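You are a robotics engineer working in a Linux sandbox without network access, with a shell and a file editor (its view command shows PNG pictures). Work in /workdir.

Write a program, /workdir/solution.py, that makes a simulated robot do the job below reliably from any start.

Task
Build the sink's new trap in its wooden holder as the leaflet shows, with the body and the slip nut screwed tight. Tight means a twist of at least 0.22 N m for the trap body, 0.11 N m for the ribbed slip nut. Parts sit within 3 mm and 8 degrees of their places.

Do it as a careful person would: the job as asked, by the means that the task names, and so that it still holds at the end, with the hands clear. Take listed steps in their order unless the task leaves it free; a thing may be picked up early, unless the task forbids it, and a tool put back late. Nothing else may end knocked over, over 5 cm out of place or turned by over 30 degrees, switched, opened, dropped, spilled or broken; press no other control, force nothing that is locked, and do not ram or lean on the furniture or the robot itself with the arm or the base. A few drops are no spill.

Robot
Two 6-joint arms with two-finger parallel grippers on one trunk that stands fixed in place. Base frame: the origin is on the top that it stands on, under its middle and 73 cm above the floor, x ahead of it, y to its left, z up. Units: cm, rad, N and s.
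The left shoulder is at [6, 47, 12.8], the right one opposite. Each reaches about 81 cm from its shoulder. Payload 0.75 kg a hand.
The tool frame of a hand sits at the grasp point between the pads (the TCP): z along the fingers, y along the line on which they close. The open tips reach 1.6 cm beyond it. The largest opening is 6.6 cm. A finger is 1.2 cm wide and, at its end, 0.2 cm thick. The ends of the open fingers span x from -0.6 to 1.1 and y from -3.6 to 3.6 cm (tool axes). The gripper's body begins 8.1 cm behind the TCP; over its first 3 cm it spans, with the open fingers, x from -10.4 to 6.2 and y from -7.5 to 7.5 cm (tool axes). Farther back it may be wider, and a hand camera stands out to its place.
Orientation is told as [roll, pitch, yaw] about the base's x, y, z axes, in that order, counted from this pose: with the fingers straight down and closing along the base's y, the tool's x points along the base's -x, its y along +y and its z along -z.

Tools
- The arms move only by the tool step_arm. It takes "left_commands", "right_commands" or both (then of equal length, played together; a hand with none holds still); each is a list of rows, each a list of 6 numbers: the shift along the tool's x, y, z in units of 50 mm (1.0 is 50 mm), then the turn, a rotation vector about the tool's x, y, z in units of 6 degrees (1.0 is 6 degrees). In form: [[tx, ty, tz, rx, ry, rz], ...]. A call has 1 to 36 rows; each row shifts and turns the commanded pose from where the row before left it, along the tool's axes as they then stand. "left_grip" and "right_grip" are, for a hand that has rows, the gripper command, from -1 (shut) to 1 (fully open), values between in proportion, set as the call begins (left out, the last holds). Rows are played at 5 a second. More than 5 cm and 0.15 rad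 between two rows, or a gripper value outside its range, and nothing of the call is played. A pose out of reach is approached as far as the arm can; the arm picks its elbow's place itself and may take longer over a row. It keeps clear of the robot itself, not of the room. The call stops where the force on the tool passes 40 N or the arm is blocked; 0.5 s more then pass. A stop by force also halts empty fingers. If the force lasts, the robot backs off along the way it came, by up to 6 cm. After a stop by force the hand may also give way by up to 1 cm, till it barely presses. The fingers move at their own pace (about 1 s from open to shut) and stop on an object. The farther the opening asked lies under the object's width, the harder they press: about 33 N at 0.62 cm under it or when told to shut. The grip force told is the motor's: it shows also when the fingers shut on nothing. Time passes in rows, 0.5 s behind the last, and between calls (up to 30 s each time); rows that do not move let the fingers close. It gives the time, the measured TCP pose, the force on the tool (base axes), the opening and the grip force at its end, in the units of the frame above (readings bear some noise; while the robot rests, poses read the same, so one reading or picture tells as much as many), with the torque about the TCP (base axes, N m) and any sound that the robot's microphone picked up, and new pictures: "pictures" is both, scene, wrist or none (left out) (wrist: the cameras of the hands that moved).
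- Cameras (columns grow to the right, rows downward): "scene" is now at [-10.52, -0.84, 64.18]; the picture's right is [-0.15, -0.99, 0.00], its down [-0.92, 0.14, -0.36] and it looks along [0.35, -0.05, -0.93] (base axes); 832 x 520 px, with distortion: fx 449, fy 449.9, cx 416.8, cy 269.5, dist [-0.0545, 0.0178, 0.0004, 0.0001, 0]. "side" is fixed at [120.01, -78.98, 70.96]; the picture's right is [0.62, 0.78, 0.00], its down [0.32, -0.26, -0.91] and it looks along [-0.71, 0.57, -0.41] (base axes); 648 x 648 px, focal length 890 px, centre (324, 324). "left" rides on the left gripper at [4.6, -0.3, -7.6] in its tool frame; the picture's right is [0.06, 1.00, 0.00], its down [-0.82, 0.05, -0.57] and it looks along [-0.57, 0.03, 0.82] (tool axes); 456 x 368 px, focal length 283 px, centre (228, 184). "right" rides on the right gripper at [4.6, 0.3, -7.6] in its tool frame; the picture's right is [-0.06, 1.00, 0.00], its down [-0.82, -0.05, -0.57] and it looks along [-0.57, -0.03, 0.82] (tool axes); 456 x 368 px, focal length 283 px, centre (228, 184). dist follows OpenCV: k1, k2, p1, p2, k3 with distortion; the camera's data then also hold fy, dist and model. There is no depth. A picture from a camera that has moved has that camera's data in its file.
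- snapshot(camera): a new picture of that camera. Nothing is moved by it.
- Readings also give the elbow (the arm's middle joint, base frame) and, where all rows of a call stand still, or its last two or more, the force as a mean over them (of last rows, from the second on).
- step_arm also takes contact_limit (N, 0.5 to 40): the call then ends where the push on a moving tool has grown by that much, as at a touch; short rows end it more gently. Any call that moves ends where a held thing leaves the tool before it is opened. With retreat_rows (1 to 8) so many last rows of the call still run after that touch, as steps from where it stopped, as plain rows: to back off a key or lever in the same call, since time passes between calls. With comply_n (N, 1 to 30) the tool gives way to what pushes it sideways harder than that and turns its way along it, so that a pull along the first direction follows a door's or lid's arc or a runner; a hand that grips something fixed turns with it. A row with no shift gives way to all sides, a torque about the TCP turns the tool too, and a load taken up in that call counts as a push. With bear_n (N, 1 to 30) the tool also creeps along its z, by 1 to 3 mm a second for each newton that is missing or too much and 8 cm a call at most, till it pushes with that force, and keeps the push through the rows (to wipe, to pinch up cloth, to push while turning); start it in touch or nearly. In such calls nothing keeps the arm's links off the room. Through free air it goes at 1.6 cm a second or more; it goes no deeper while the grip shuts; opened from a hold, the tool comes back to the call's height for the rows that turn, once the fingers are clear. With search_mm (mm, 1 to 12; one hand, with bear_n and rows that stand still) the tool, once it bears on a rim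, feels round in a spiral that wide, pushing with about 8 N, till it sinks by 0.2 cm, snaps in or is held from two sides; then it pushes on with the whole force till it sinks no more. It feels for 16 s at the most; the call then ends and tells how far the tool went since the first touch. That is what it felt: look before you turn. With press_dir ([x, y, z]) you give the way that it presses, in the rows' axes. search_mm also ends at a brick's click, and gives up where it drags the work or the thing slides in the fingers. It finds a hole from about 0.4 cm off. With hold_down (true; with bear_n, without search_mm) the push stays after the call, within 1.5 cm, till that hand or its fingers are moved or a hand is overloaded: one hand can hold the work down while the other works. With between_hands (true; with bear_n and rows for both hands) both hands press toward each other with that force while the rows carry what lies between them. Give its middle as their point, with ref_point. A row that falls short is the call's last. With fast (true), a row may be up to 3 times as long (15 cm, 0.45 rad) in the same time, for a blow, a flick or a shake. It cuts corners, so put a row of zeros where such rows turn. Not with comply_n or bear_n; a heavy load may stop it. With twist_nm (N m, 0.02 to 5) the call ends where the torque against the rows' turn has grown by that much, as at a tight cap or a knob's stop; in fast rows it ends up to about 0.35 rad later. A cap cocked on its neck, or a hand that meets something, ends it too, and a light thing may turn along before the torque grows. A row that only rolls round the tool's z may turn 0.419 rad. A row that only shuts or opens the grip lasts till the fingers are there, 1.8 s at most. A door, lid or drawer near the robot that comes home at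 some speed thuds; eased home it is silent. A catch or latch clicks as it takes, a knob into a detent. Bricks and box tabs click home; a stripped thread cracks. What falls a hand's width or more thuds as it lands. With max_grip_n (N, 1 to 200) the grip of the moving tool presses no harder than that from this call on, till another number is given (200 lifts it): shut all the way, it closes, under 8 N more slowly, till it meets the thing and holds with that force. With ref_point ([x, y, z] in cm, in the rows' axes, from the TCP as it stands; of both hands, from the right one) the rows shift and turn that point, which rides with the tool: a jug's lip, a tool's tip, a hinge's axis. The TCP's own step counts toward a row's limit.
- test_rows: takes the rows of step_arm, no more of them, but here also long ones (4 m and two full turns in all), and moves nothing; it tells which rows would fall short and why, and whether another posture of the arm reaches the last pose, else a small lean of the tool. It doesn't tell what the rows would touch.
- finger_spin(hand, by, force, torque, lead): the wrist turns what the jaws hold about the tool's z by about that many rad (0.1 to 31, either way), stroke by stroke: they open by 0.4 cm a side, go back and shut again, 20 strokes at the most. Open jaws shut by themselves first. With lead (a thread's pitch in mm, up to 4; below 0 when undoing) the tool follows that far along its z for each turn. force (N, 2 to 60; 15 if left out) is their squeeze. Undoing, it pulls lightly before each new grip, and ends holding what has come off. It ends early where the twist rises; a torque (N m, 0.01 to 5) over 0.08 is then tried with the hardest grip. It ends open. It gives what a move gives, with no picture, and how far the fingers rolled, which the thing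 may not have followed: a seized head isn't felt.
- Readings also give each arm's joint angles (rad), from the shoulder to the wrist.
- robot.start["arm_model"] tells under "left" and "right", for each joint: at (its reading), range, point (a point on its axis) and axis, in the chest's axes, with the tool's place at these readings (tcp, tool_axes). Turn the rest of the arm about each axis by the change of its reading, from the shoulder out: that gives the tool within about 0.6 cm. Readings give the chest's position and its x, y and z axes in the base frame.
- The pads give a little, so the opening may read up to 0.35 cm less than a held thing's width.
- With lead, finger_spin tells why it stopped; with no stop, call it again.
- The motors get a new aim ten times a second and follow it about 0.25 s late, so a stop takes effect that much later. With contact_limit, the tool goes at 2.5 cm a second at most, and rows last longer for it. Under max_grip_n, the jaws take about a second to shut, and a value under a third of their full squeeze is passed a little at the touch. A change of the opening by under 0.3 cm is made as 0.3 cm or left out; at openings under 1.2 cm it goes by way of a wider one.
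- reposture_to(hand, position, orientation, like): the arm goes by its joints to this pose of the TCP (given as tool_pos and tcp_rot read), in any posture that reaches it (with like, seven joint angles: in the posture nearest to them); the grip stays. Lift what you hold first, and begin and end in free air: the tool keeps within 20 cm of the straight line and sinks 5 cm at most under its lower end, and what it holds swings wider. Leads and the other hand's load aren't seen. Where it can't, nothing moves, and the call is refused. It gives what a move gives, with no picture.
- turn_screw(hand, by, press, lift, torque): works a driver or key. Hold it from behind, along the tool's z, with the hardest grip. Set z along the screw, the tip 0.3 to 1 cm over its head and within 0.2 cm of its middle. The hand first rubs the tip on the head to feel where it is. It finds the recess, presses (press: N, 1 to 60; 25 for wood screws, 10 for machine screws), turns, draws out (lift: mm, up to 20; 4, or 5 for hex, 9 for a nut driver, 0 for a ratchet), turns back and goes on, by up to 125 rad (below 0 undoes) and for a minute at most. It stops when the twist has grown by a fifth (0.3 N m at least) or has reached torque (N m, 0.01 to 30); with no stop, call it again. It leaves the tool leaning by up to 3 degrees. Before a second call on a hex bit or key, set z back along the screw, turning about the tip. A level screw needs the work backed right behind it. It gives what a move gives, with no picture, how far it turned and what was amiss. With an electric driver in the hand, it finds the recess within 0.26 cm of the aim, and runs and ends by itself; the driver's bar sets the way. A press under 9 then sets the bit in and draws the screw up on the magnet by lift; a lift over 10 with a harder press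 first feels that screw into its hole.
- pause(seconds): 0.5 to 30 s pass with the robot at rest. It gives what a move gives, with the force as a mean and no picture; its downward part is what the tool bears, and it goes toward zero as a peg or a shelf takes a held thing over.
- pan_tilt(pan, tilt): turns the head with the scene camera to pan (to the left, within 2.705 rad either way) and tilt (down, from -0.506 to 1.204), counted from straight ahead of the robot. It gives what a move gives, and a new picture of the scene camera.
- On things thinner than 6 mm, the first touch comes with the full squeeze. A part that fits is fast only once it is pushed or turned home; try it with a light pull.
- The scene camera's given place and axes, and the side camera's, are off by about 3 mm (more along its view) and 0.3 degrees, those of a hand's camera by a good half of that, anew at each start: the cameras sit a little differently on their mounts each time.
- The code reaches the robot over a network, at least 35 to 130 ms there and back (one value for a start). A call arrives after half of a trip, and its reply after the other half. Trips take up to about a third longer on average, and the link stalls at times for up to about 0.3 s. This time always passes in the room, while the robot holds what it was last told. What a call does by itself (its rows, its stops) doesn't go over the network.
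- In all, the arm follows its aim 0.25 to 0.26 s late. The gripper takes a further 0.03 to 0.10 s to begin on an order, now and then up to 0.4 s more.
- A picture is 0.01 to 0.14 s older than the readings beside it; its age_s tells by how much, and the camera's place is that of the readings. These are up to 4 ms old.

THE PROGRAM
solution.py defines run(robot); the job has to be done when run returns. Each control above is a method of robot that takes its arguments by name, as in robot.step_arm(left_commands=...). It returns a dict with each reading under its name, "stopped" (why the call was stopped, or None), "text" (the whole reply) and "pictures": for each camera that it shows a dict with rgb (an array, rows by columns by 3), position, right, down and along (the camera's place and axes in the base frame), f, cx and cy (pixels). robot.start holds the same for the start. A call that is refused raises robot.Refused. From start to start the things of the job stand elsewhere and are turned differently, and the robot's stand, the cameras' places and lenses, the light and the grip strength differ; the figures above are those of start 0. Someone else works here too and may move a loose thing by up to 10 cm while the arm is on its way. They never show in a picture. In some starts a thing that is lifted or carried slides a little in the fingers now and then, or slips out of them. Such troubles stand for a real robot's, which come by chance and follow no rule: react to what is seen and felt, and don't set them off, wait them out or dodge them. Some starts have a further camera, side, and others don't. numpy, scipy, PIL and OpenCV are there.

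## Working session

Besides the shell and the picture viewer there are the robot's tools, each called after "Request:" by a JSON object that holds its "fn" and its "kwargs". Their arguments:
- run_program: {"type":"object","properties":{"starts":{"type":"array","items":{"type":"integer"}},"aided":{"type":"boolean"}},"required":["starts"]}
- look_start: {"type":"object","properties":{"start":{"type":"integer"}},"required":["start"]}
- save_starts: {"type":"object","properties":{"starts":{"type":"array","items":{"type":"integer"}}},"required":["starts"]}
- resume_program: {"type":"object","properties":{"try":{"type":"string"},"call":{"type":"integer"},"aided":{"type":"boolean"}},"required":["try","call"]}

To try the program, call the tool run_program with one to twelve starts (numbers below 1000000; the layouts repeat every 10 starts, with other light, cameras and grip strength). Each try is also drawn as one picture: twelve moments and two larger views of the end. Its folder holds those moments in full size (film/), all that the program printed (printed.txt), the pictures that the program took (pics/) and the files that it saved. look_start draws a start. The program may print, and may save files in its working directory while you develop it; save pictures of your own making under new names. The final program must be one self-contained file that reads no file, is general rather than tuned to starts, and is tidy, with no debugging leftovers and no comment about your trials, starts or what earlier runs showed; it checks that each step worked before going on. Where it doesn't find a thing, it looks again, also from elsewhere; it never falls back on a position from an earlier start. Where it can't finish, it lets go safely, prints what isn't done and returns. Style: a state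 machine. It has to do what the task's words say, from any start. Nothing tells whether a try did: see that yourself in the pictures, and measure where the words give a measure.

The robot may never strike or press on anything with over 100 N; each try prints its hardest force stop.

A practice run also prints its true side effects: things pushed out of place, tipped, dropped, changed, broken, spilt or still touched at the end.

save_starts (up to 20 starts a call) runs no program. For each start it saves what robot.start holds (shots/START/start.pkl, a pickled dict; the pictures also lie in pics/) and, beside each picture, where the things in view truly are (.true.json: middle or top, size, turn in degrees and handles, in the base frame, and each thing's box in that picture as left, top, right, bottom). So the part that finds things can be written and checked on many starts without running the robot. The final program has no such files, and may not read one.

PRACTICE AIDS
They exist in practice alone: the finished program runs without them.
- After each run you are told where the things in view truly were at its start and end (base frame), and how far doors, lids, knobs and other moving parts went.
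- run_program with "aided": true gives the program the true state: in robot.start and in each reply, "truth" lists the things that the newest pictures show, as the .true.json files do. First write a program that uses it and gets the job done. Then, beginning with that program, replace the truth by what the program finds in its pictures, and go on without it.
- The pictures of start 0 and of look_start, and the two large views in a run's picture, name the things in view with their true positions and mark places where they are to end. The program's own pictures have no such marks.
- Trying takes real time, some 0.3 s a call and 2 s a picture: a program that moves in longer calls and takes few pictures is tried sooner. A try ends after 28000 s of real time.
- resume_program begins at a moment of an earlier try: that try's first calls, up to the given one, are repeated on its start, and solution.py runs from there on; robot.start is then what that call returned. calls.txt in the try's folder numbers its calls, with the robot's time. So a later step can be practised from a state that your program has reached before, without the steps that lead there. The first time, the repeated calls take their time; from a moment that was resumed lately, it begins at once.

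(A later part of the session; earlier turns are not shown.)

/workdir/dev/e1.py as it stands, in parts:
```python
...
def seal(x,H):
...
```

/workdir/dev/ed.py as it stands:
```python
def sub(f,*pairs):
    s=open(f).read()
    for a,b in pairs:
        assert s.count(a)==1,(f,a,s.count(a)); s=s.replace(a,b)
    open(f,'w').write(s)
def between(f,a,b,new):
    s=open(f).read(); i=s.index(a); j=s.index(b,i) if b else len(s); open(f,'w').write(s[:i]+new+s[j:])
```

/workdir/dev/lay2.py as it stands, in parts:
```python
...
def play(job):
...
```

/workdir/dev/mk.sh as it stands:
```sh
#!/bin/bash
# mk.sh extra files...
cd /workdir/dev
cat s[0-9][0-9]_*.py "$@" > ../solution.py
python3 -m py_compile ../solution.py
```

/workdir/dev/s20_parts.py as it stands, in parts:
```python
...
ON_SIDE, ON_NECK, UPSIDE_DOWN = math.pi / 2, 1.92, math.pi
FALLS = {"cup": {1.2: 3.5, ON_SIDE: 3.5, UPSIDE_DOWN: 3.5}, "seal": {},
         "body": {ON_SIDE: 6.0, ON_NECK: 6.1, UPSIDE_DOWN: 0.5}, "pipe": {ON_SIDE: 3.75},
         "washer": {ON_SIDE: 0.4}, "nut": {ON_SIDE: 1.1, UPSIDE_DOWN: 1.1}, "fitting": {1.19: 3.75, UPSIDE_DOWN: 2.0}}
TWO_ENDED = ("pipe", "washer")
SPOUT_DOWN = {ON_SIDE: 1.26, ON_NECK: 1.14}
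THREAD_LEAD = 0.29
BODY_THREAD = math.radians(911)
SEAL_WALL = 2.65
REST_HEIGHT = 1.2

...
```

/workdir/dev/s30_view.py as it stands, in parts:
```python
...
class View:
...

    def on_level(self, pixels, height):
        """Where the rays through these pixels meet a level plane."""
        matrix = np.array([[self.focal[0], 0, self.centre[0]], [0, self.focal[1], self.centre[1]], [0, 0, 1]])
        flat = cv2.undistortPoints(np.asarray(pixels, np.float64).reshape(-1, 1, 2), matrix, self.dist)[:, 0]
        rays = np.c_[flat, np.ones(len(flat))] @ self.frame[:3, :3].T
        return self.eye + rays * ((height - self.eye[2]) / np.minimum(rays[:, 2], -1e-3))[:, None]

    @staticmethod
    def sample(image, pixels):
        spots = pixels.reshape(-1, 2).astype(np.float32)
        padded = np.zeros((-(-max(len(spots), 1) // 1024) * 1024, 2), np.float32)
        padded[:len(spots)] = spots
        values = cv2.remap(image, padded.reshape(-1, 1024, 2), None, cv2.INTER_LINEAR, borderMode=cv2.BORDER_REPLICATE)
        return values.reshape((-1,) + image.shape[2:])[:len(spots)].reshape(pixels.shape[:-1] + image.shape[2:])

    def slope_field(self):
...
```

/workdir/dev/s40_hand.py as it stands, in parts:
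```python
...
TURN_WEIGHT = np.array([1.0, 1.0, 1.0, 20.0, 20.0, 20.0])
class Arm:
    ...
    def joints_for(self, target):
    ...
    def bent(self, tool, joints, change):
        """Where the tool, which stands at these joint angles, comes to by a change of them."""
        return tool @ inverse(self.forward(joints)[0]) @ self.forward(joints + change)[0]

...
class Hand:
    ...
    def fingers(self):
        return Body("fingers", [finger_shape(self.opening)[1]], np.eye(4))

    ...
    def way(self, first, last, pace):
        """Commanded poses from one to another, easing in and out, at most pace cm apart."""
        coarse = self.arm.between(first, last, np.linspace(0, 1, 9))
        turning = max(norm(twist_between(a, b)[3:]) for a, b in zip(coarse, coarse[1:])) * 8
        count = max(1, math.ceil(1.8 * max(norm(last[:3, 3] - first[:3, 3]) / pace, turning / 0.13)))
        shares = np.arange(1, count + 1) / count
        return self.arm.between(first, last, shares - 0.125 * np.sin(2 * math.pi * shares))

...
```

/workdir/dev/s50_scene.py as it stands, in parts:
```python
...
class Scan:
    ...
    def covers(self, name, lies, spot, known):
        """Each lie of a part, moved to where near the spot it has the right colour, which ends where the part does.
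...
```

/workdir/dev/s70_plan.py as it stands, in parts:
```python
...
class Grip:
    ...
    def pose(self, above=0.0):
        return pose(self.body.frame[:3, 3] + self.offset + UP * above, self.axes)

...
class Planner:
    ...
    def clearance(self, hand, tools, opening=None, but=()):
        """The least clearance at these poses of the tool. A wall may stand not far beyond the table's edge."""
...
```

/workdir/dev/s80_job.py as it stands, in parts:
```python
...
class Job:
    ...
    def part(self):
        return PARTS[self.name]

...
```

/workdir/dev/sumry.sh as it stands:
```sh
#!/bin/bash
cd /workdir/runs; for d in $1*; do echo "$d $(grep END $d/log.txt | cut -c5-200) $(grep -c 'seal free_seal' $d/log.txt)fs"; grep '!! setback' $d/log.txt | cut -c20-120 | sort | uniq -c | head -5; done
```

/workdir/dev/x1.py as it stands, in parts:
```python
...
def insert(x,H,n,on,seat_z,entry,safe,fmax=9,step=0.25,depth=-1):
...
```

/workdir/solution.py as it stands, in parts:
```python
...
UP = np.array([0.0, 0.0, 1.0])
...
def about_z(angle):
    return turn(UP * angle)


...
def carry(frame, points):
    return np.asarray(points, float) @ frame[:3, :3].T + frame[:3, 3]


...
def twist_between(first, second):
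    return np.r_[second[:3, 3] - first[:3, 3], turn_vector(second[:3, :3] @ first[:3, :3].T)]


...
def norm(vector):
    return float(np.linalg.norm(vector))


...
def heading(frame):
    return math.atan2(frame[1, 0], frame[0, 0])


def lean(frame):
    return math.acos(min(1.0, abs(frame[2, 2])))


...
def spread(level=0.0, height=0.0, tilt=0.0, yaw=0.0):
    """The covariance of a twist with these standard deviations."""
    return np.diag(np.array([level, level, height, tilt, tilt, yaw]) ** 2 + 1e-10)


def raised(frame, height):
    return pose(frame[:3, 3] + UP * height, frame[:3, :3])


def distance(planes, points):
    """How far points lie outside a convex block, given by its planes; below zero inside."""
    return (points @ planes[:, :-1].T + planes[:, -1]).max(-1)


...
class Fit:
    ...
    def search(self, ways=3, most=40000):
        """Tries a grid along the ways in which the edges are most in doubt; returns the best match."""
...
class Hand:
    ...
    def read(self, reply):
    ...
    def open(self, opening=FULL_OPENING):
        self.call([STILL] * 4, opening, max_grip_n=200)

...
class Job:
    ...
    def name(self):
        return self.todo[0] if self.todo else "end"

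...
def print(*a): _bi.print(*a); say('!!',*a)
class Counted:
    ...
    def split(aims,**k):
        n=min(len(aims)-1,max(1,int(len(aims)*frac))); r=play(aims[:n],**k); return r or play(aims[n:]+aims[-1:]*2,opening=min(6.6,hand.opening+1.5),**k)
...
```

```bash
cd /workdir/runs/087_start177; grep -v "move \|look \|lower \|rise \|roll " log.txt | cut -c1-200 | sed -n 1,40p
```

```text
== body examine call 125 t 216 real 264 cpu 1 right est [  2.59 -11.7    2.93] 89.9deg 
      stray 2 -> 0.70 [ 3.5 -8.4  2.9] tilt 89 h 74 0.86/146 | 0.63 [ 3.5 -8.4  3. ] tilt 89 h 73 0.85/145 | 0.27 [ 3.2 -9.3  2.9] tilt 114 h -92 0.35/123 19.1s
== body choose call 132 t 245 real 314 cpu 21 right est [-0.11  0.04  5.22] 0.9deg true [13.9, -5.0, 5.4] yaw 173.0 tilt 0
== body pick call 133 t 245 real 317 cpu 22 right est [  2.6  -11.72   2.96] 90.0deg true [2.2, -8.0, 2.5] yaw 164.0 tilt 90
      shut w5.64
== body set_down call 148 t 269 real 350 cpu 24 right  true [2.3, -8.0, 8.9] yaw 164.0 tilt 90
      land (-0.1 -0.5 3.3|1) (0.7 0.3 2.8|6)
== body choose call 159 t 292 real 410 cpu 25 right est [-0.1   0.05  5.22] 1.8deg true [13.9, -5.0, 5.4] yaw 173.0 tilt 0
== body examine call 159 t 292 real 410 cpu 25 right est [ 24.26 -19.07   3.22] 89.9deg true [27.5, -19.7, 2.5] yaw 55.0 tilt 90
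      stray 10 -> 0.67 [ 26.9 -20.8   2.9] tilt 90 h -36 0.75/119 | 0.65 [ 26.9 -20.8   2.9] tilt 90 h -36 0.74/113 | 0.31 [ 25.8 -21.4   3.4] tilt 178 h -139 0.41/124 16.5s
== body choose call 166 t 319 real 486 cpu 43 right est [-0.1   0.05  5.19] 1.4deg true [13.9, -5.0, 5.4] yaw 173.0 tilt 0
== body pick call 167 t 319 real 488 cpu 43 right est [ 24.2  -18.86   2.92] 90.0deg true [27.5, -19.7, 2.5] yaw 55.0 tilt 90
      shut w3.98
== body set_down call 183 t 348 real 563 cpu 44 right  true [27.5, -19.7, 9.0] yaw 55.0 tilt 90
      land (-0.1 -0.3 2.1|1) (-0.1 0.2 0.3|3) (-0.1 0.1 0.2|8)
== body choose call 195 t 375 real 639 cpu 45 right est [-0.1   0.05  5.19] 1.4deg true [13.9, -5.0, 5.4] yaw 173.0 tilt 0
== body examine call 195 t 375 real 639 cpu 45 right est [ 26.99 -20.98   0.02] 0.0deg true [26.8, -22.1, 3.4] yaw -93.0 tilt 0
      stray 18 -> 0.76 [ 27.  -21.    3.4] tilt 0 h -64 0.85/202 | 0.71 [ 27.  -21.    3.4] tilt 0 h -93 0.86/204 | 0.62 [ 27.  -20.9   3.4] tilt 0 h -96 0.77/201 17.4s
== body choose call 203 t 408 real 706 cpu 64 right est [-0.11  0.05  5.19] 1.2deg true [13.9, -5.0, 5.4] yaw 173.0 tilt 0
== body pick call 204 t 408 real 707 cpu 64 right est [ 26.99 -20.95   0.  ] 0.0deg true [26.8, -22.1, 3.4] yaw -93.0 tilt 0
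      yaw True 265.9
      shut w4.00
== body place call 222 t 433 real 749 cpu 66 right  true [26.7, -22.2, 9.8] yaw -93.0 tilt 0
      land (0.9 0.9 7.2|2) (0.3 -0.2 3.8|1) (0.6 -0.3 1.6|1) (0.6 0.1 1.0|7)
== body screw call 234 t 446 real 782 cpu 67 right  true [14.2, -6.2, 9.7] yaw -79.0 tilt 0
== body regrip call 236 t 451 real 797 cpu 67 right  true [12.8, -4.5, 9.6] yaw 157.0 tilt 0
      shut w4.00
== body screw call 246 t 467 real 825 cpu 68 right  true [12.8, -4.5, 9.6] yaw 157.0 tilt 0
== body regrip call 250 t 477 real 857 cpu 68 right  true [13.4, -6.2, 9.4] yaw -118.0 tilt 1
      shut w3.94
== body screw call 259 t 492 real 883 cpu 68 right  true [13.4, -6.1, 9.4] yaw -118.0 tilt 0
== body regrip call 263 t 503 real 919 cpu 68 right  true [15.0, -5.7, 9.2] yaw -33.0 tilt 0
      shut w3.94
== body screw call 272 t 519 real 949 cpu 69 right  true [15.1, -5.7, 9.2] yaw -33.0 tilt 0
      STOP 276 stopped in row 10 (right hand): the torque grew by the amount asked; the commanded pose is now the measured one
!! body: twist 0.52 N m
== body check call 279 t 538 real 1032 cpu 69 right  true [14.0, -3.7, 9.0] yaw 89.0 tilt 0
      yaw True 89.1
== pipe choose call 282 t 541 real 1039 cpu 70 right est [0.   0.   5.65] 0.1deg true [14.0, -3.7, 9.0] yaw 90.0 tilt 0
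END todo ['pipe', 'washer', 'nut', 'fitting'] setbacks {'cup': 0, 'seal': 0, 'body': 4} calls 282 t 541 real 1039
```

```bash
cd /workdir/dev; echo "setback 16" > stop.txt; : > drops.txt; ./mk.sh dev0.py dev1.py
```

```text
(no output)
```

Request:
{"fn": "run_program", "kwargs": {"starts": [180,181,182,183,184,185,186,187,188,189,190,191], "aided": true}}

```text
start 180: the program ran to its end; ended at 694 s after 440 calls; force stops 0; side effects: none; picture: runs/088_start180/film.png
truly, at the start (base frame, cm): trap cup middle [21.3, -7.7, 3.0], turned -168.0 degrees; black seal middle [-4.6, -18.8, 1.4], turned 80.0 degrees; inlet pipe middle [6.2, -20.0, 3.8], turned -115.0 degrees; red washer middle [19.6, 4.9, 0.4], turned -85.0 degrees; steel waste fitting middle [16.3, 13.8, 2.0], turned -174.0 degrees; trap body middle [20.0, -24.9, 3.4], turned -121.0 degrees; ribbed slip nut middle [22.0, 22.8, 1.2], turned 107.0 degrees; seal rest middle [-4.6, -18.8, 0.6], turned 80.0 degrees
truly, at the end (base frame, cm): trap cup middle [9.0, -10.0, 3.6], turned -153.0 degrees; black seal middle [9.1, -10.0, 5.4], turned -14.0 degrees; inlet pipe middle [9.0, -10.0, 13.9], turned -112.0 degrees; red washer middle [9.0, -10.0, 12.8], turned -85.0 degrees; steel waste fitting middle [9.0, -10.0, 18.0], turned -170.0 degrees; trap body middle [9.0, -8.7, 9.0], turned 91.0 degrees; ribbed slip nut middle [9.0, -10.0, 12.4], turned 84.0 degrees; seal rest middle [-4.6, -18.8, 0.6], turned 80.0 degrees
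body: twist 0.38 N m
nut: twist 0.36 N m

start 181: the program ran to its end; ended at 667 s after 422 calls; force stops 0; side effects: none; picture: runs/088_start181/film.png
truly, at the start (base frame, cm): trap cup middle [4.5, 11.6, 3.0], turned -155.0 degrees; black seal middle [16.1, 28.0, 1.4], turned -59.0 degrees; inlet pipe middle [15.2, 14.5, 3.8], turned -157.0 degrees; red washer middle [10.1, -10.2, 0.4], turned 46.0 degrees; steel waste fitting middle [7.0, -18.3, 2.0], turned -90.0 degrees; trap body middle [27.1, 45.0, 3.4], turned 58.0 degrees; ribbed slip nut middle [19.2, -14.9, 1.2], turned 44.0 degrees; trap leaflet middle [37.6, 14.2, 13.3], turned -91.0 degrees; seal rest middle [16.1, 28.0, 0.6], turned -59.0 degrees
truly, at the end (base frame, cm): trap cup middle [16.0, 5.0, 3.6], turned -152.0 degrees; black seal middle [16.0, 5.0, 5.4], turned 1.0 degrees; inlet pipe middle [16.0, 5.0, 13.9], turned -156.0 degrees; red washer middle [16.0, 5.0, 12.8], turned 45.0 degrees; steel waste fitting middle [16.0, 5.0, 18.0], turned -90.0 degrees; trap body middle [16.0, 3.7, 9.0], turned -91.0 degrees; ribbed slip nut middle [16.0, 5.0, 12.4], turned 29.0 degrees; seal rest middle [16.0, 28.0, 0.6], turned -59.0 degrees; trap leaflet middle [37.6, 14.2, 13.3], turned -91.0 degrees
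body: twist 0.48 N m
nut: twist 0.34 N m

start 182: the program ran to its end; ended at 707 s after 426 calls; force stops 0; side effects: none; picture: runs/088_start182/film.png
truly, at the start (base frame, cm): trap cup middle [21.5, 21.4, 3.0], turned -66.0 degrees; black seal middle [20.1, 33.6, 1.4], turned -100.0 degrees; inlet pipe middle [23.1, -7.6, 3.8], turned -167.0 degrees; red washer middle [2.8, 22.1, 0.4], turned 19.0 degrees; steel waste fitting middle [15.6, -29.1, 2.0], turned -6.0 degrees; trap body middle [4.4, 30.7, 3.4], turned -10.0 degrees; ribbed slip nut middle [4.5, -22.9, 1.2], turned 102.0 degrees; trap leaflet middle [40.7, 12.9, 13.3], turned -86.0 degrees; seal rest middle [20.1, 33.6, 0.6], turned -100.0 degrees
truly, at the end (base frame, cm): trap cup middle [11.0, 10.0, 3.6], turned -93.0 degrees; black seal middle [10.9, 10.0, 5.4], turned -163.0 degrees; inlet pipe middle [11.0, 9.9, 13.9], turned -168.0 degrees; red washer middle [11.0, 10.0, 12.8], turned 47.0 degrees; steel waste fitting middle [11.1, 9.9, 18.0], turned 113.0 degrees; trap body middle [11.0, 8.7, 9.0], turned -91.0 degrees; ribbed slip nut middle [11.0, 10.0, 12.4], turned 119.0 degrees; seal rest middle [20.0, 33.6, 0.6], turned -100.0 degrees; trap leaflet middle [40.7, 12.9, 13.3], turned -86.0 degrees
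body: twist 0.49 N m
nut: twist 0.46 N m

start 183: the program ran to its end; ended at 744 s after 482 calls; force stops 0; side effects: none; picture: runs/088_start183/film.png
truly, at the start (base frame, cm): trap cup middle [10.3, 32.3, 3.0], turned 32.0 degrees; black seal middle [14.7, 21.6, 1.4], turned -74.0 degrees; inlet pipe middle [28.4, -3.9, 3.8], turned -33.0 degrees; red washer middle [3.7, -23.0, 0.4], turned -175.0 degrees; steel waste fitting middle [7.1, 8.3, 2.0], turned -96.0 degrees; trap body middle [30.1, 12.2, 3.4], turned 54.0 degrees; ribbed slip nut middle [19.4, -28.3, 1.2], turned 127.0 degrees; trap leaflet middle [49.5, 8.7, 13.3], turned -89.0 degrees; seal rest middle [14.7, 21.6, 0.6], turned -74.0 degrees
truly, at the end (base frame, cm): trap cup middle [16.0, 5.0, 3.6], turned 27.0 degrees; black seal middle [16.0, 5.0, 5.4], turned -165.0 degrees; inlet pipe middle [16.0, 5.0, 13.9], turned -32.0 degrees; red washer middle [16.0, 5.0, 12.8], turned 155.0 degrees; steel waste fitting middle [16.1, 5.0, 18.0], turned -93.0 degrees; trap body middle [16.0, 3.7, 9.0], turned -90.0 degrees; ribbed slip nut middle [16.0, 5.0, 12.4], turned -144.0 degrees; seal rest middle [14.6, 21.7, 0.6], turned -74.0 degrees; trap leaflet middle [49.5, 8.7, 13.3], turned -89.0 degrees
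body: twist 0.35 N m
nut: twist 0.41 N m

start 184: the program ran to its end; ended at 685 s after 428 calls; force stops 0; side effects: none; picture: runs/088_start184/film.png
truly, at the start (base frame, cm): trap cup middle [8.4, 10.6, 3.0], turned -116.0 degrees; black seal middle [10.4, 25.3, 1.4], turned -89.0 degrees; inlet pipe middle [0.0, -10.3, 3.8], turned -172.0 degrees; red washer middle [22.6, -21.1, 0.4], turned 119.0 degrees; steel waste fitting middle [13.4, -16.0, 2.0], turned -144.0 degrees; trap body middle [-3.3, 12.9, 3.4], turned -121.0 degrees; ribbed slip nut middle [2.0, -31.0, 1.2], turned 101.0 degrees; seal rest middle [10.4, 25.3, 0.6], turned -89.0 degrees
truly, at the end (base frame, cm): trap cup middle [11.0, 0.0, 3.6], turned -93.0 degrees; black seal middle [11.0, 0.0, 5.4], turned 177.0 degrees; inlet pipe middle [11.0, 0.0, 13.9], turned -145.0 degrees; red washer middle [11.0, 0.0, 12.8], turned 114.0 degrees; steel waste fitting middle [11.1, 0.1, 18.0], turned -116.0 degrees; trap body middle [10.9, -1.3, 9.0], turned -93.0 degrees; ribbed slip nut middle [11.0, 0.0, 12.4], turned 42.0 degrees; seal rest middle [10.4, 25.4, 0.6], turned -89.0 degrees; trap leaflet middle [39.4, -2.7, 13.3], turned -89.0 degrees
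body: twist 0.51 N m
nut: twist 0.45 N m

start 185: the program ran to its end; ended at 782 s after 493 calls; force stops 0; side effects: none; picture: runs/088_start185/film.png
truly, at the start (base frame, cm): trap cup middle [9.6, 21.5, 3.0], turned -162.0 degrees; black seal middle [20.1, 22.5, 1.4], turned -107.0 degrees; inlet pipe middle [25.5, 11.3, 3.8], turned -170.0 degrees; red washer middle [3.6, 8.9, 0.4], turned -69.0 degrees; steel waste fitting middle [4.7, -17.6, 2.0], turned 114.0 degrees; trap body middle [-0.9, 20.3, 3.4], turned -25.0 degrees; ribbed slip nut middle [20.2, -19.1, 1.2], turned -155.0 degrees; trap leaflet middle [39.1, 13.1, 13.3], turned -91.0 degrees; seal rest middle [20.1, 22.5, 0.6], turned -107.0 degrees
truly, at the end (base frame, cm): trap cup middle [16.0, 5.0, 3.6], turned 27.0 degrees; black seal middle [16.0, 5.1, 5.4], turned -174.0 degrees; inlet pipe middle [16.0, 5.0, 13.9], turned -172.0 degrees; red washer middle [16.0, 5.0, 12.8], turned -49.0 degrees; steel waste fitting middle [16.1, 4.9, 18.0], turned 115.0 degrees; trap body middle [16.0, 3.7, 9.0], turned -90.0 degrees; ribbed slip nut middle [16.0, 5.0, 12.4], turned -161.0 degrees; seal rest middle [20.1, 22.6, 0.6], turned -107.0 degrees; trap leaflet middle [39.1, 13.1, 13.3], turned -91.0 degrees
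setback while at pick (cup): the fingers are empty
body: twist 0.39 N m
nut: twist 0.43 N m

start 186: the program ran to its end; ended at 688 s after 434 calls; force stops 0; side effects: none; picture: runs/088_start186/film.png
truly, at the start (base frame, cm): trap cup middle [22.9, -7.6, 3.0], turned -85.0 degrees; black seal middle [5.2, -11.1, 1.4], turned 54.0 degrees; inlet pipe middle [14.4, 33.6, 3.8], turned -76.0 degrees; red washer middle [11.9, 22.4, 0.4], turned -9.0 degrees; steel waste fitting middle [23.0, 22.0, 2.0], turned -167.0 degrees; trap body middle [20.3, -18.4, 3.4], turned 73.0 degrees; ribbed slip nut middle [23.4, 5.3, 1.2], turned 40.0 degrees
truly, at the end (base frame, cm): trap cup middle [9.0, 10.0, 3.6], turned -92.0 degrees; black seal middle [8.9, 10.0, 5.4], turned 21.0 degrees; inlet pipe middle [9.0, 9.9, 13.9], turned -106.0 degrees; red washer middle [9.0, 10.0, 12.8], turned -10.0 degrees; steel waste fitting middle [9.0, 9.9, 18.0], turned 164.0 degrees; trap body middle [9.0, 11.3, 9.0], turned 89.0 degrees; ribbed slip nut middle [9.0, 10.0, 12.4], turned -8.0 degrees; seal rest middle [5.2, -11.1, 0.6], turned 54.0 degrees
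body: twist 0.34 N m
nut: twist 0.39 N m

start 187: the program ran to its end; ended at 668 s after 419 calls; force stops 0; side effects: none; picture: runs/088_start187/film.png
truly, at the start (base frame, cm): trap cup middle [24.9, -27.8, 3.0], turned -67.0 degrees; black seal middle [15.0, -29.1, 1.4], turned 81.0 degrees; inlet pipe middle [16.8, -19.4, 3.8], turned -154.0 degrees; red washer middle [27.6, -0.7, 0.4], turned 39.0 degrees; steel waste fitting middle [24.5, 18.7, 2.0], turned 140.0 degrees; trap body middle [1.1, -12.8, 3.4], turned 167.0 degrees; ribbed slip nut middle [5.7, 27.2, 1.2], turned 89.0 degrees; seal rest middle [15.0, -29.1, 0.6], turned 81.0 degrees
truly, at the end (base frame, cm): trap cup middle [14.0, -5.0, 3.6], turned -33.0 degrees; black seal middle [14.0, -5.0, 5.4], turned 170.0 degrees; inlet pipe middle [14.0, -5.0, 13.9], turned -158.0 degrees; red washer middle [14.0, -5.0, 12.8], turned 40.0 degrees; steel waste fitting middle [14.1, -5.1, 18.0], turned 109.0 degrees; trap body middle [14.0, -3.7, 9.0], turned 90.0 degrees; ribbed slip nut middle [14.0, -5.0, 12.4], turned 86.0 degrees; seal rest middle [15.0, -29.2, 0.6], turned 81.0 degrees
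body: twist 0.49 N m
nut: twist 0.44 N m

start 188: the program ran to its end; ended at 833 s after 512 calls; force stops 0; side effects: none; picture: runs/088_start188/film.png
truly, at the start (base frame, cm): trap cup middle [3.2, -21.6, 3.0], turned 41.0 degrees; black seal middle [31.4, 8.3, 1.4], turned -106.0 degrees; inlet pipe middle [25.0, -16.0, 3.8], turned -75.0 degrees; red washer middle [19.0, -22.8, 0.4], turned -14.0 degrees; steel waste fitting middle [29.1, -25.2, 2.0], turned 151.0 degrees; trap body middle [7.1, 23.2, 3.4], turned -51.0 degrees; ribbed slip nut middle [25.1, -40.4, 1.2], turned 34.0 degrees
truly, at the end (base frame, cm): trap cup middle [16.0, -5.0, 3.6], turned -93.0 degrees; black seal middle [16.0, -5.0, 5.4], turned -171.0 degrees; inlet pipe middle [16.0, -5.0, 13.9], turned -57.0 degrees; red washer middle [16.0, -5.0, 12.8], turned 34.0 degrees; steel waste fitting middle [16.0, -4.9, 18.0], turned -161.0 degrees; trap body middle [16.0, -6.3, 9.0], turned -91.0 degrees; ribbed slip nut middle [16.0, -5.0, 12.4], turned 60.0 degrees; seal rest middle [31.3, 8.4, 0.6], turned -106.0 degrees
setback while at pick (cup): it is not where it was seen
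setback while at pick (cup): the fingers are empty
body: twist 0.40 N m
nut: twist 0.35 N m

start 189: the program ran to its end; ended at 742 s after 449 calls; force stops 0; side effects: none; picture: runs/088_start189/film.png
truly, at the start (base frame, cm): trap cup middle [24.7, -25.4, 3.0], turned 0.0 degrees; black seal middle [4.7, -25.9, 1.4], turned 51.0 degrees; inlet pipe middle [19.0, 20.2, 3.8], turned 0.0 degrees; red washer middle [8.5, 23.0, 0.4], turned -15.0 degrees; steel waste fitting middle [30.2, -7.6, 2.0], turned -149.0 degrees; trap body middle [31.3, -46.4, 3.4], turned 48.0 degrees; ribbed slip nut middle [28.1, 11.0, 1.2], turned -150.0 degrees; seal rest middle [4.7, -25.9, 0.6], turned 51.0 degrees
truly, at the end (base frame, cm): trap cup middle [14.0, -5.0, 3.6], turned 27.0 degrees; black seal middle [14.0, -5.0, 5.4], turned -14.0 degrees; inlet pipe middle [14.0, -5.0, 13.9], turned -33.0 degrees; red washer middle [14.0, -5.0, 12.8], turned -19.0 degrees; steel waste fitting middle [14.0, -5.1, 18.0], turned -120.0 degrees; trap body middle [14.0, -3.7, 9.0], turned 89.0 degrees; ribbed slip nut middle [14.0, -5.0, 12.4], turned 155.0 degrees; seal rest middle [4.7, -26.0, 0.6], turned 51.0 degrees
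body: twist 0.55 N m
nut: twist 0.38 N m

start 190: the program ran to its end; ended at 711 s after 455 calls; force stops 0; side effects: none; picture: runs/088_start190/film.png
truly, at the start (base frame, cm): trap cup middle [21.3, -7.7, 3.0], turned -168.0 degrees; black seal middle [-4.6, -18.8, 1.4], turned 80.0 degrees; inlet pipe middle [6.2, -20.0, 3.8], turned -115.0 degrees; red washer middle [19.6, 4.9, 0.4], turned -85.0 degrees; steel waste fitting middle [16.3, 13.8, 2.0], turned -174.0 degrees; trap body middle [20.0, -24.9, 3.4], turned -121.0 degrees; ribbed slip nut middle [22.0, 22.8, 1.2], turned 107.0 degrees
truly, at the end (base frame, cm): trap cup middle [9.0, -10.0, 3.6], turned -153.0 degrees; black seal middle [9.0, -10.0, 5.4], turned -15.0 degrees; inlet pipe middle [9.0, -10.0, 13.9], turned -149.0 degrees; red washer middle [9.0, -10.0, 12.8], turned -87.0 degrees; steel waste fitting middle [9.0, -10.0, 18.0], turned -174.0 degrees; trap body middle [9.0, -8.7, 9.0], turned 89.0 degrees; ribbed slip nut middle [9.0, -10.0, 12.4], turned 82.0 degrees; seal rest middle [-4.5, -19.0, 0.6], turned 80.0 degrees
setback while at pick (body): it is not where it was seen
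body: twist 0.34 N m
nut: twist 0.41 N m

start 191: the program ran to its end; ended at 731 s after 472 calls; force stops 0; side effects: none; picture: runs/088_start191/film.png
truly, at the start (base frame, cm): trap cup middle [4.5, 11.6, 3.0], turned -155.0 degrees; black seal middle [16.1, 28.0, 1.4], turned -59.0 degrees; inlet pipe middle [15.2, 14.5, 3.8], turned -157.0 degrees; red washer middle [10.1, -10.2, 0.4], turned 46.0 degrees; steel waste fitting middle [7.0, -18.3, 2.0], turned -90.0 degrees; trap body middle [27.1, 45.0, 3.4], turned 58.0 degrees; ribbed slip nut middle [19.2, -14.9, 1.2], turned 44.0 degrees; trap leaflet middle [37.6, 14.2, 13.3], turned -91.0 degrees; seal rest middle [16.1, 28.0, 0.6], turned -59.0 degrees
truly, at the end (base frame, cm): trap cup middle [16.0, 5.0, 3.6], turned -153.0 degrees; black seal middle [16.0, 5.0, 5.4], turned -1.0 degrees; inlet pipe middle [16.0, 4.9, 13.9], turned -159.0 degrees; red washer middle [16.0, 5.0, 12.8], turned -16.0 degrees; steel waste fitting middle [16.0, 4.9, 18.0], turned -90.0 degrees; trap body middle [16.0, 3.7, 9.0], turned -91.0 degrees; ribbed slip nut middle [16.0, 5.0, 12.4], turned 20.0 degrees; seal rest middle [16.1, 28.0, 0.6], turned -58.0 degrees; trap leaflet middle [37.6, 14.2, 13.3], turned -91.0 degrees
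body: twist 0.55 N m
setback while at pick (washer): it is not where it was seen
nut: twist 0.36 N m
```

```bash
cd /workdir/runs; for d in 088_start185 088_start188; do grep -n -B8 -A1 "fingers are empty" $d/log.txt | grep -v "move " | cut -c1-190; echo; done; cd ../dev; ./sumry.sh 088 | cut -c1-170 | grep start
```

```text
20-      lower [ 0.3 -0.1  0.5] mm F1.2 
21-   look 7 l holder 0.92/223 rest 0.71/31 washer 0.89/103 cup 0.91/222 body 0.74/42 seal 0.67/69 | d 0.3mm 0.1deg 0.4s
22-      lower [-0.1  0.6 -0.2] mm F2.0 
23-   look 8 l holder 0.90/222 rest 0.63/27 washer 0.80/110 cup 0.94/296 body 0.56/27 seal 0.55/47 | d 0.2mm 0.0deg 0.4s
24-      shut w5.68
25-      STOP 32 stopped in row 6 (left hand): the held thing left the tool; the commanded pose is now the measured one
27-      rise 6.5 reach 26: [-0.9 -1.1 65.2] [-0.   0.  -0.1]
28:!! setback while at pick (cup): the fingers are empty
29-== cup recover call 32 t 68 real 153 cpu 24 left est [ 9.4  21.97  0.  ] 0.0deg true [5.3, 25.1, 3.0] yaw -98.0 tilt 78

38-      lower [ 0.3 -0.1 -0. ] mm F2.5 
39-   look 12 r cup 0.93/224 | d 0.1mm 0.0deg 0.1s
40-      lower [-0.5 -0.7 -1.3] mm F1.9 
41-   look 13 r cup 0.91/295 | d 0.2mm 0.0deg 0.1s
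42-      shut w5.66
43-      STOP 47 stopped in row 6 (right hand): the held thing left the tool; the commanded pose is now the measured one
45-      rise 6.5 reach 25: [-0.8 -0.5 64.5] [-0.1  0.1 -0.3]
46:!! setback while at pick (cup): the fingers are empty
47-== cup recover call 47 t 93 real 199 cpu 33 right est [ -2.69 -23.95   0.  ] 0.0deg true [1.2, -24.6, 3.2] yaw 80.0 tilt 65

088_start180 todo [] setbacks {'cup': 0, 'seal': 0, 'body': 0, 'pipe': 0, 'washer': 0, 'nut': 0, 'fitting': 0, 'end': 0} calls 440 t 694 real 1207 0fs
088_start181 todo [] setbacks {'cup': 0, 'seal': 0, 'body': 0, 'pipe': 0, 'washer': 0, 'nut': 0, 'fitting': 0, 'end': 0} calls 422 t 667 real 1169 0fs
088_start182 todo [] setbacks {'cup': 0, 'seal': 0, 'body': 0, 'pipe': 0, 'washer': 0, 'nut': 0, 'fitting': 0, 'end': 0} calls 426 t 707 real 1200 0fs
088_start183 todo [] setbacks {'cup': 0, 'seal': 2, 'body': 0, 'pipe': 0, 'washer': 0, 'nut': 0, 'fitting': 0, 'end': 0} calls 482 t 744 real 1282 1fs
088_start184 todo [] setbacks {'cup': 0, 'seal': 0, 'body': 0, 'pipe': 0, 'washer': 0, 'nut': 0, 'fitting': 0, 'end': 0} calls 428 t 685 real 1225 0fs
088_start185 todo [] setbacks {'cup': 2, 'seal': 0, 'body': 0, 'pipe': 0, 'washer': 0, 'nut': 0, 'fitting': 0, 'end': 0} calls 493 t 782 real 1348 0fs
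088_start186 todo [] setbacks {'cup': 0, 'seal': 0, 'body': 0, 'pipe': 0, 'washer': 0, 'nut': 0, 'fitting': 0, 'end': 0} calls 434 t 688 real 1209 0fs
088_start187 todo [] setbacks {'cup': 0, 'seal': 0, 'body': 0, 'pipe': 0, 'washer': 0, 'nut': 0, 'fitting': 0, 'end': 0} calls 419 t 668 real 1173 0fs
088_start188 todo [] setbacks {'cup': 3, 'seal': 0, 'body': 0, 'pipe': 0, 'washer': 0, 'nut': 0, 'fitting': 0, 'end': 0} calls 512 t 833 real 1410 0fs
088_start189 todo [] setbacks {'cup': 0, 'seal': 0, 'body': 0, 'pipe': 0, 'washer': 0, 'nut': 0, 'fitting': 0, 'end': 0} calls 449 t 742 real 1293 0fs
088_start190 todo [] setbacks {'cup': 0, 'seal': 0, 'body': 1, 'pipe': 0, 'washer': 0, 'nut': 0, 'fitting': 0, 'end': 0} calls 455 t 711 real 1238 0fs
088_start191 todo [] setbacks {'cup': 0, 'seal': 0, 'body': 0, 'pipe': 0, 'washer': 4, 'nut': 0, 'fitting': 0, 'end': 0} calls 472 t 731 real 1281 0fs
```

View /workdir/runs/088_start183/film.png

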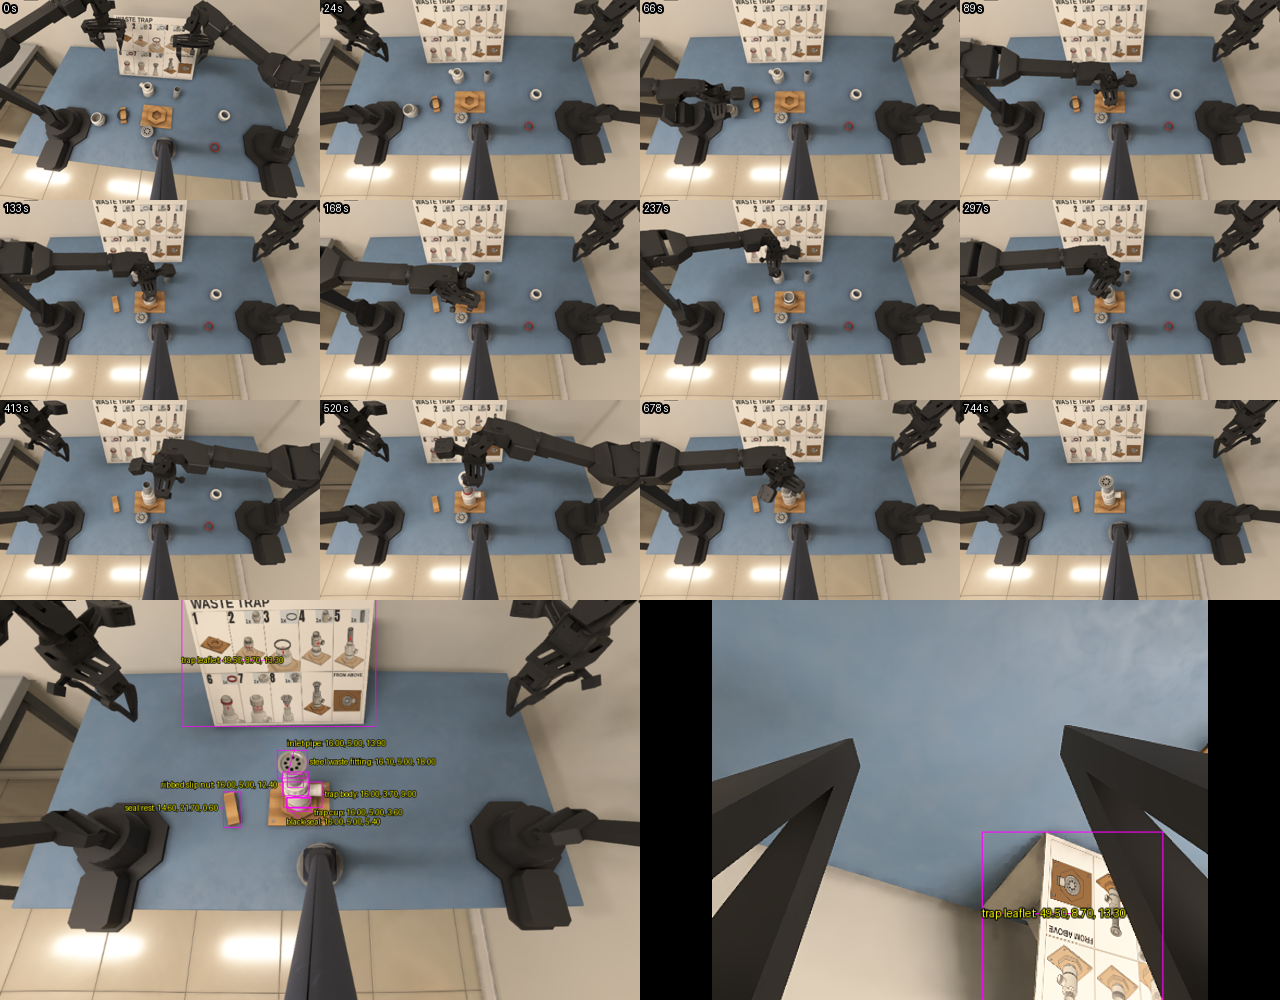

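```bash
cd /workdir/dev; python3 - <<'EOF'
s=open('s10_geom.py').read()
if not s.startswith('"""'):
    s='''"""Builds the sink's trap in its wooden holder: cup, seal, body, pipe, washer, slip nut and waste fitting.

The things are found by fitting the edges of their shapes to the pictures. The same fits tell where a hand truly is.
Job is the state machine. Its way through one part is

    choose -> pick -> place -> (screw <-> regrip) -> check

after one survey at the start, with check_seal and free_seal for the seal. A step that fails leads to recover,
and from there to find, examine or set_down; finish lets go, parks the hands and prints what is not done.
"""

'''+s
    open('s10_geom.py','w').write(s)
EOF
./mk.sh; cd ..; python3 - <<'EOF'
import ast,re,collections
src=open('solution.py').read(); T=ast.parse(src)
used=collections.Counter()
for n in ast.walk(T):
    if isinstance(n,ast.Name) and isinstance(n.ctx,ast.Load): used[n.id]+=1
    if isinstance(n,ast.Attribute) and isinstance(n.ctx,ast.Load): used[n.attr]+=1
defs=set()
for n in ast.walk(T):
    if isinstance(n,(ast.FunctionDef,ast.ClassDef)): defs.add(n.name)
    if isinstance(n,ast.Name) and isinstance(n.ctx,ast.Store): defs.add(n.id)
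    if isinstance(n,ast.Attribute) and isinstance(n.ctx,ast.Store): defs.add(n.attr)
    if isinstance(n,ast.alias): defs.add(n.name.split('.')[0] if not n.asname else n.asname)
print('unused:',[d for d in defs if not used[d]])
for f in ast.walk(T):
    if isinstance(f,ast.FunctionDef):
        loads={n.id for n in ast.walk(f) if isinstance(n,ast.Name) and isinstance(n.ctx,ast.Load)}
        st={n.id for n in ast.walk(f) if isinstance(n,ast.Name) and isinstance(n.ctx,ast.Store)}|{a.arg for a in f.args.args}
        x=st-loads-{'_','self'}
        if x: print(f.name,x)
print(len(src.splitlines()),'lines; longest',max(map(len,src.splitlines())), sum(len(l)>125 for l in src.splitlines()))
print([l for l in src.splitlines() if re.search(r'\bopen\(\s*["\']|pickle|truth|imwrite|trial run|debug|start \d|import os',l)])
EOF
grep -n "#" solution.py | cut -c1-170; grep -n "print(" solution.py
```

```text
unused: ['_', '__init__', 'on_level']
edges {'eye'}
2058 lines; longest 130 7
[]
24:# ---------------------------------------------------------------- geometry
25:# Lengths are in cm, angles in rad; a pose is a 4 x 4 matrix.
120:# ---------------------------------------------------------------- shapes
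121:# A piece gives points on its edges with their tangents, and tells which points it hides from an eye.
122:# Its bulk lies within its convex blocks, which are spanned by its corners.
254:# ---------------------------------------------------------------- the things
352:# grip: the tool's height over the part's foot; force: of that grip; width: the least opening that holds it.
353:# on: the part that guides it. The foot's height over the table: mouth where it meets that part, lands where it
354:# comes to rest, home at the end. twist: what tight means, in N m.
355:# least: the share of its edges that a true sighting finds at the least.
365:# The tilts at which a part that has fallen over comes to rest, each with where along its axis it is then gripped.
377:# How the seal may lie on the cup, in the cup's frame: flat on its shoulder, or else slanted over its rim.
416:# ---------------------------------------------------------------- pictures
635:# ---------------------------------------------------------------- the hands
779:    # ---- seeing
823:    # ---- moving
981:# ---------------------------------------------------------------- finding things
1107:# ---------------------------------------------------------------- what is known of the table
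1158:    # ---- finding things
1240:    # ---- with a hand's camera
1332:# ---------------------------------------------------------------- planning
1565:# ---------------------------------------------------------------- the job
1610:    # ---- helpers
1741:    # ---- states
1599:            print("setback while at %s (%s): %s" % (state.__name__, self.name, reason))
1975:        print("%s: twist %.2f N m" % (self.name, most))
2018:                    print("not done: the spout does not point as the leaflet shows")
2045:            print("not done:", name)
```

```bash
cd /workdir/dev; python3 - <<'EOF'
exec(open('ed.py').read())
between('s30_view.py','    def on_level','    @staticmethod','')
sub('s20_parts.py',('''SPOUT_DOWN = {ON_SIDE: 1.26, ON_NECK: 1.14}
THREAD_LEAD = 0.29
BODY_THREAD = math.radians(911)
SEAL_WALL = 2.65
''','''SPOUT_DOWN = {ON_SIDE: 1.26, ON_NECK: 1.14}  # how far from straight down a fallen body's spout points

THREAD_LEAD = 0.29
BODY_THREAD = math.radians(911)  # from where the body's thread takes to where it is tight
SEAL_WALL = 2.65  # the radius of the middle of the seal's wall
'''))
EOF
awk 'length>120 {print FILENAME":"FNR": "$0}' s[0-9][0-9]_*.py
```

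```text
s20_parts.py:17:                   tubes=[(1.75, 2.055, 6.0, 6.8), (1.645, 2.055, 4.3, 6.7), (1.3, 2.9, 0.0, 4.3), (1.3, 2.6, 0.0, 4.6)]),
s20_parts.py:38:     return [Round(rims=[(2.735, 3.89), (2.0, 3.71), (1.27, 0.0), (1.87, 1.55)], walls=[(1.27, 0.0, 1.55), (1.87, 1.55, 2.9)],
s20_parts.py:128:     for tilt, aside, height in ((0.26, 0.05, 5.6), (0.36, 0.3, 5.8), (0.38, 0.55, 5.8), (0.55, 0.8, 5.7), (0.72, 1.1, 5.55))]
s40_hand.py:86:         return [self.upright(first[:3, 3] * (1 - share) + last[:3, 3] * share, rolls[0] * (1 - share) + rolls[1] * share)
s40_hand.py:271:         return self.play(self.way(self.aim, self.arm.bent(self.aim, self.arm.joints_for(self.aim), step), pace), **options)
s40_hand.py:344:         return self.play([self.arm.bent(self.aim, joints, step * row / count) for row in range(1, count + 1)], **options)
s50_scene.py:21:         bare = self.GRID[(np.abs(self.GRID - (14, 0, 0)) < (15, 40, 1)).all(-1) | (distance(table, self.GRID[..., :2]) < -4)][::7]
s50_scene.py:113:         for trials in sorted((self.covers(name, lies, spot, known) for spot in spots), key=lambda trials: -trials[0][0]):
s60_bench.py:44:         """How far a part's lowest points are over the table, or over the holder or the seal's rest if these are under it."""
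s60_bench.py:70:         if rest and rest.support > 0.35 and rest.seen > 20 and self.things["holder"].clearance(carry(rest.frame, [UP * 0.3])) > 0:
s60_bench.py:142:             self.refit(view, hand.held, [hand.fingers()], spread(0.1, 0.1, 0.02, 0.02), slide + spread(0.03, 0.0, 0.01, 0.03),
s60_bench.py:207:         top, rim = (view.sample(view.smooth, view.project(points[view.sees(points, [cup])])).mean(1) for points in (top, rim))
s70_plan.py:25:     """For a part with this axis in the tool's frame: the tilts at which the hand can set it down, each with its lean."""
s70_plan.py:27:     ways = [(tilt, wrap(side * tilt - held, period)) for tilt in [0.0, *FALLS[name]] for side in ((1, -1) if tilt else (1,))]
s70_plan.py:88:             return option[0] - 2.0 * sum(norm(twist_between(option[2][0], tool) * TURN_WEIGHT) < 14 for tool in self.shunned)
s70_plan.py:90:         for _, _, poses, choice in sorted((option for option in options if option[1] > least), key=merit, reverse=True)[:10]:
s70_plan.py:116:             grips = [Grip(body, axes, axes @ (-0.35, side * SEAL_WALL, -part.grip), 1.4) for axes in turns for side in (-1, 1)]
s70_plan.py:167:             room = self.room(hand, [raised(tool, above), raised(tool, above / 2), tool], but=self.bench.stack + ["holder"])
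s70_plan.py:182:         scores = np.array([np.mean([self.bench.clearance(ring + spot) for ring in rings]) - 0.02 * norm(spot - hand.pose[:3, 3])
s70_plan.py:201:         """A pose for the tool, about so far back from the body and over its foot, from which its camera sees it well."""
s70_plan.py:215:         """An upright pose with the fingertips on both sides of this spot of the stack, closing about along the given way."""
s70_plan.py:229:         runs = [[roll for roll, _ in run] for free, run in itertools.groupby(zip(rolls, clear), lambda pair: pair[1]) if free]
s80_job.py:152:         """Turns the cup to and fro on the pocket's mouth till it sinks in, and so learns how it is turned in the fingers."""
s80_job.py:160:                     hand.held.frame = hand.held.frame @ pose(axes=about_z(heading(start) - heading(hand.load) - 0.3 * angle))
s80_job.py:343:         """Tells from three sides whether the seal lies flat on the cup's shoulder, hangs slanted on its rim, or is gone."""
```

```bash
cd /workdir/dev; mkdir -p bak5; cp s[0-9][0-9]_*.py bak5/; python3 - <<'EOF'
exec(open('ed.py').read())
sub('s20_parts.py',
('''(1.645, 2.055, 4.3, 6.7), (1.3, 2.9, 0.0, 4.3), (1.3, 2.6, 0.0, 4.6)]),''','''(1.645, 2.055, 4.3, 6.7),
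                         (1.3, 2.9, 0.0, 4.3), (1.3, 2.6, 0.0, 4.6)]),'''),
('''(1.87, 1.55)], walls=[(1.27, 0.0, 1.55)''','''(1.87, 1.55)],
                  walls=[(1.27, 0.0, 1.55)'''),
('''(0.38, 0.55, 5.8), (0.55, 0.8, 5.7)''','''(0.38, 0.55, 5.8),
                                (0.55, 0.8, 5.7)'''))
sub('s40_hand.py',
('''last[:3, 3] * share, rolls[0]''','''last[:3, 3] * share,
                             rolls[0]'''),
('''        return self.play(self.way(self.aim, self.arm.bent(self.aim, self.arm.joints_for(self.aim), step), pace), **options)''',
'''        goal = self.arm.bent(self.aim, self.arm.joints_for(self.aim), step)
        return self.play(self.way(self.aim, goal, pace), **options)'''),
('''        return self.play([self.arm.bent(self.aim, joints, step * row / count) for row in range(1, count + 1)], **options)''',
'''        aims = [self.arm.bent(self.aim, joints, step * row / count) for row in range(1, count + 1)]
        return self.play(aims, **options)'''))
sub('s50_scene.py',
('''        bare = self.GRID[(np.abs(self.GRID - (14, 0, 0)) < (15, 40, 1)).all(-1) | (distance(table, self.GRID[..., :2]) < -4)][::7]''',
'''        between_arms = (np.abs(self.GRID - (14, 0, 0)) < (15, 40, 1)).all(-1)
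        bare = self.GRID[between_arms | (distance(table, self.GRID[..., :2]) < -4)][::7]'''),
('''        for trials in sorted((self.covers(name, lies, spot, known) for spot in spots), key=lambda trials: -trials[0][0]):''',
'''        covers = [self.covers(name, lies, spot, known) for spot in spots]
        for trials in sorted(covers, key=lambda trials: -trials[0][0]):'''))
sub('s60_bench.py',
('''are over the table, or over the holder or the seal's rest if these are under it."""''','''are over what is under them: the table, the holder or the seal's rest."""'''),
('''        if rest and rest.support > 0.35 and rest.seen > 20 and self.things["holder"].clearance(carry(rest.frame, [UP * 0.3])) > 0:''',
'''        if (rest and rest.support > 0.35 and rest.seen > 20
                and self.things["holder"].clearance(carry(rest.frame, [UP * 0.3])) > 0):'''),
('''spread(0.1, 0.1, 0.02, 0.02), slide + spread(0.03, 0.0, 0.01, 0.03),
                       4 * slide''','''spread(0.1, 0.1, 0.02, 0.02),
                       slide + spread(0.03, 0.0, 0.01, 0.03), 4 * slide'''),
('''[cup])])).mean(1) for points in (top, rim))''','''[cup])])).mean(1)
                    for points in (top, rim))'''))
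sub('s70_plan.py',
('''the tilts at which the hand can set it down, each with its lean."""''','''the tilts at which it can be set down, with the hand's lean."""'''),
('''for tilt in [0.0, *FALLS[name]] for side in ((1, -1) if tilt else (1,))]''','''for tilt in [0.0, *FALLS[name]]
            for side in ((1, -1) if tilt else (1,))]'''),
('''            return option[0] - 2.0 * sum(norm(twist_between(option[2][0], tool) * TURN_WEIGHT) < 14 for tool in self.shunned)
''','''            score, _, poses, _ = option
            return score - 2.0 * sum(norm(twist_between(poses[0], tool) * TURN_WEIGHT) < 14 for tool in self.shunned)
'''),
('''        for _, _, poses, choice in sorted((option for option in options if option[1] > least), key=merit, reverse=True)[:10]:''',
'''        roomy = [option for option in options if option[1] > least]
        for _, _, poses, choice in sorted(roomy, key=merit, reverse=True)[:10]:'''),
('''-part.grip), 1.4) for axes in turns for side in (-1, 1)]''','''-part.grip), 1.4)
                     for axes in turns for side in (-1, 1)]'''),
('''raised(tool, above / 2), tool], but=self.bench.stack + ["holder"])''','''raised(tool, above / 2), tool],
                             but=self.bench.stack + ["holder"])'''),
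('''for ring in rings]) - 0.02 * norm(spot - hand.pose[:3, 3])
                           for spot in spots])''','''for ring in rings])
                           - 0.02 * norm(spot - hand.pose[:3, 3]) for spot in spots])'''),
('''"""A pose for the tool, about so far back from the body and over its foot, from which its camera sees it well."""''',
 '''"""A pose, about so far back from the body and over its foot, from which the hand's camera sees it well."""'''),
('''"""An upright pose with the fingertips on both sides of this spot of the stack, closing about along the given way."""''',
 '''"""An upright pose with the fingertips on both sides of a spot of the stack, closing about along this way."""'''),
('''        runs = [[roll for roll, _ in run] for free, run in''','''        runs = [[roll for roll, _ in run]
                for free, run in'''))
sub('s80_job.py',
('''"""Turns the cup to and fro on the pocket's mouth till it sinks in, and so learns how it is turned in the fingers."""''',
 '''"""Turns the cup to and fro on the pocket's mouth till it sinks in, which tells how the fingers hold it."""'''),
('''                    hand.held.frame = hand.held.frame @ pose(axes=about_z(heading(start) - heading(hand.load) - 0.3 * angle))''',
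'''                    off = heading(start) - heading(hand.load) - 0.3 * angle
                    hand.held.frame = hand.held.frame @ pose(axes=about_z(off))'''),
('''"""Tells from three sides whether the seal lies flat on the cup's shoulder, hangs slanted on its rim, or is gone."""''',
 '''"""Tells from three sides whether the seal lies flat on the cup's shoulder, hangs on its rim, or is gone."""'''))
EOF
awk 'length>120 {print FILENAME":"FNR": "$0}' s[0-9][0-9]_*.py; ./mk.sh; python3 -c "
import sys; sys.path.insert(0,'/workdir'); import solution; print('ok')"; sed -n 1,14p ../solution.py; md5sum ../solution.py; OMP_NUM_THREADS=1 timeout 200 python3 lay2.py 0 10
```

```text
ok
"""Builds the sink's trap in its wooden holder: cup, seal, body, pipe, washer, slip nut and waste fitting.

The things are found by fitting the edges of their shapes to the pictures. The same fits tell where a hand truly is.
Job is the state machine. Its way through one part is

    choose -> pick -> place -> (screw <-> regrip) -> check

after one survey at the start, with check_seal and free_seal for the seal. A step that fails leads to recover,
and from there to find, examine or set_down; finish lets go, parks the hands and prints what is not done.
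"""

import collections
import contextlib
import copy
fb4ecd80d9688eccc9779c49057a7212  ../solution.py
[('lean body', 3), ('lean fitting', 3), ('lean nut', 4), ('lean pipe', 2), ('lean washer', 2)]
```

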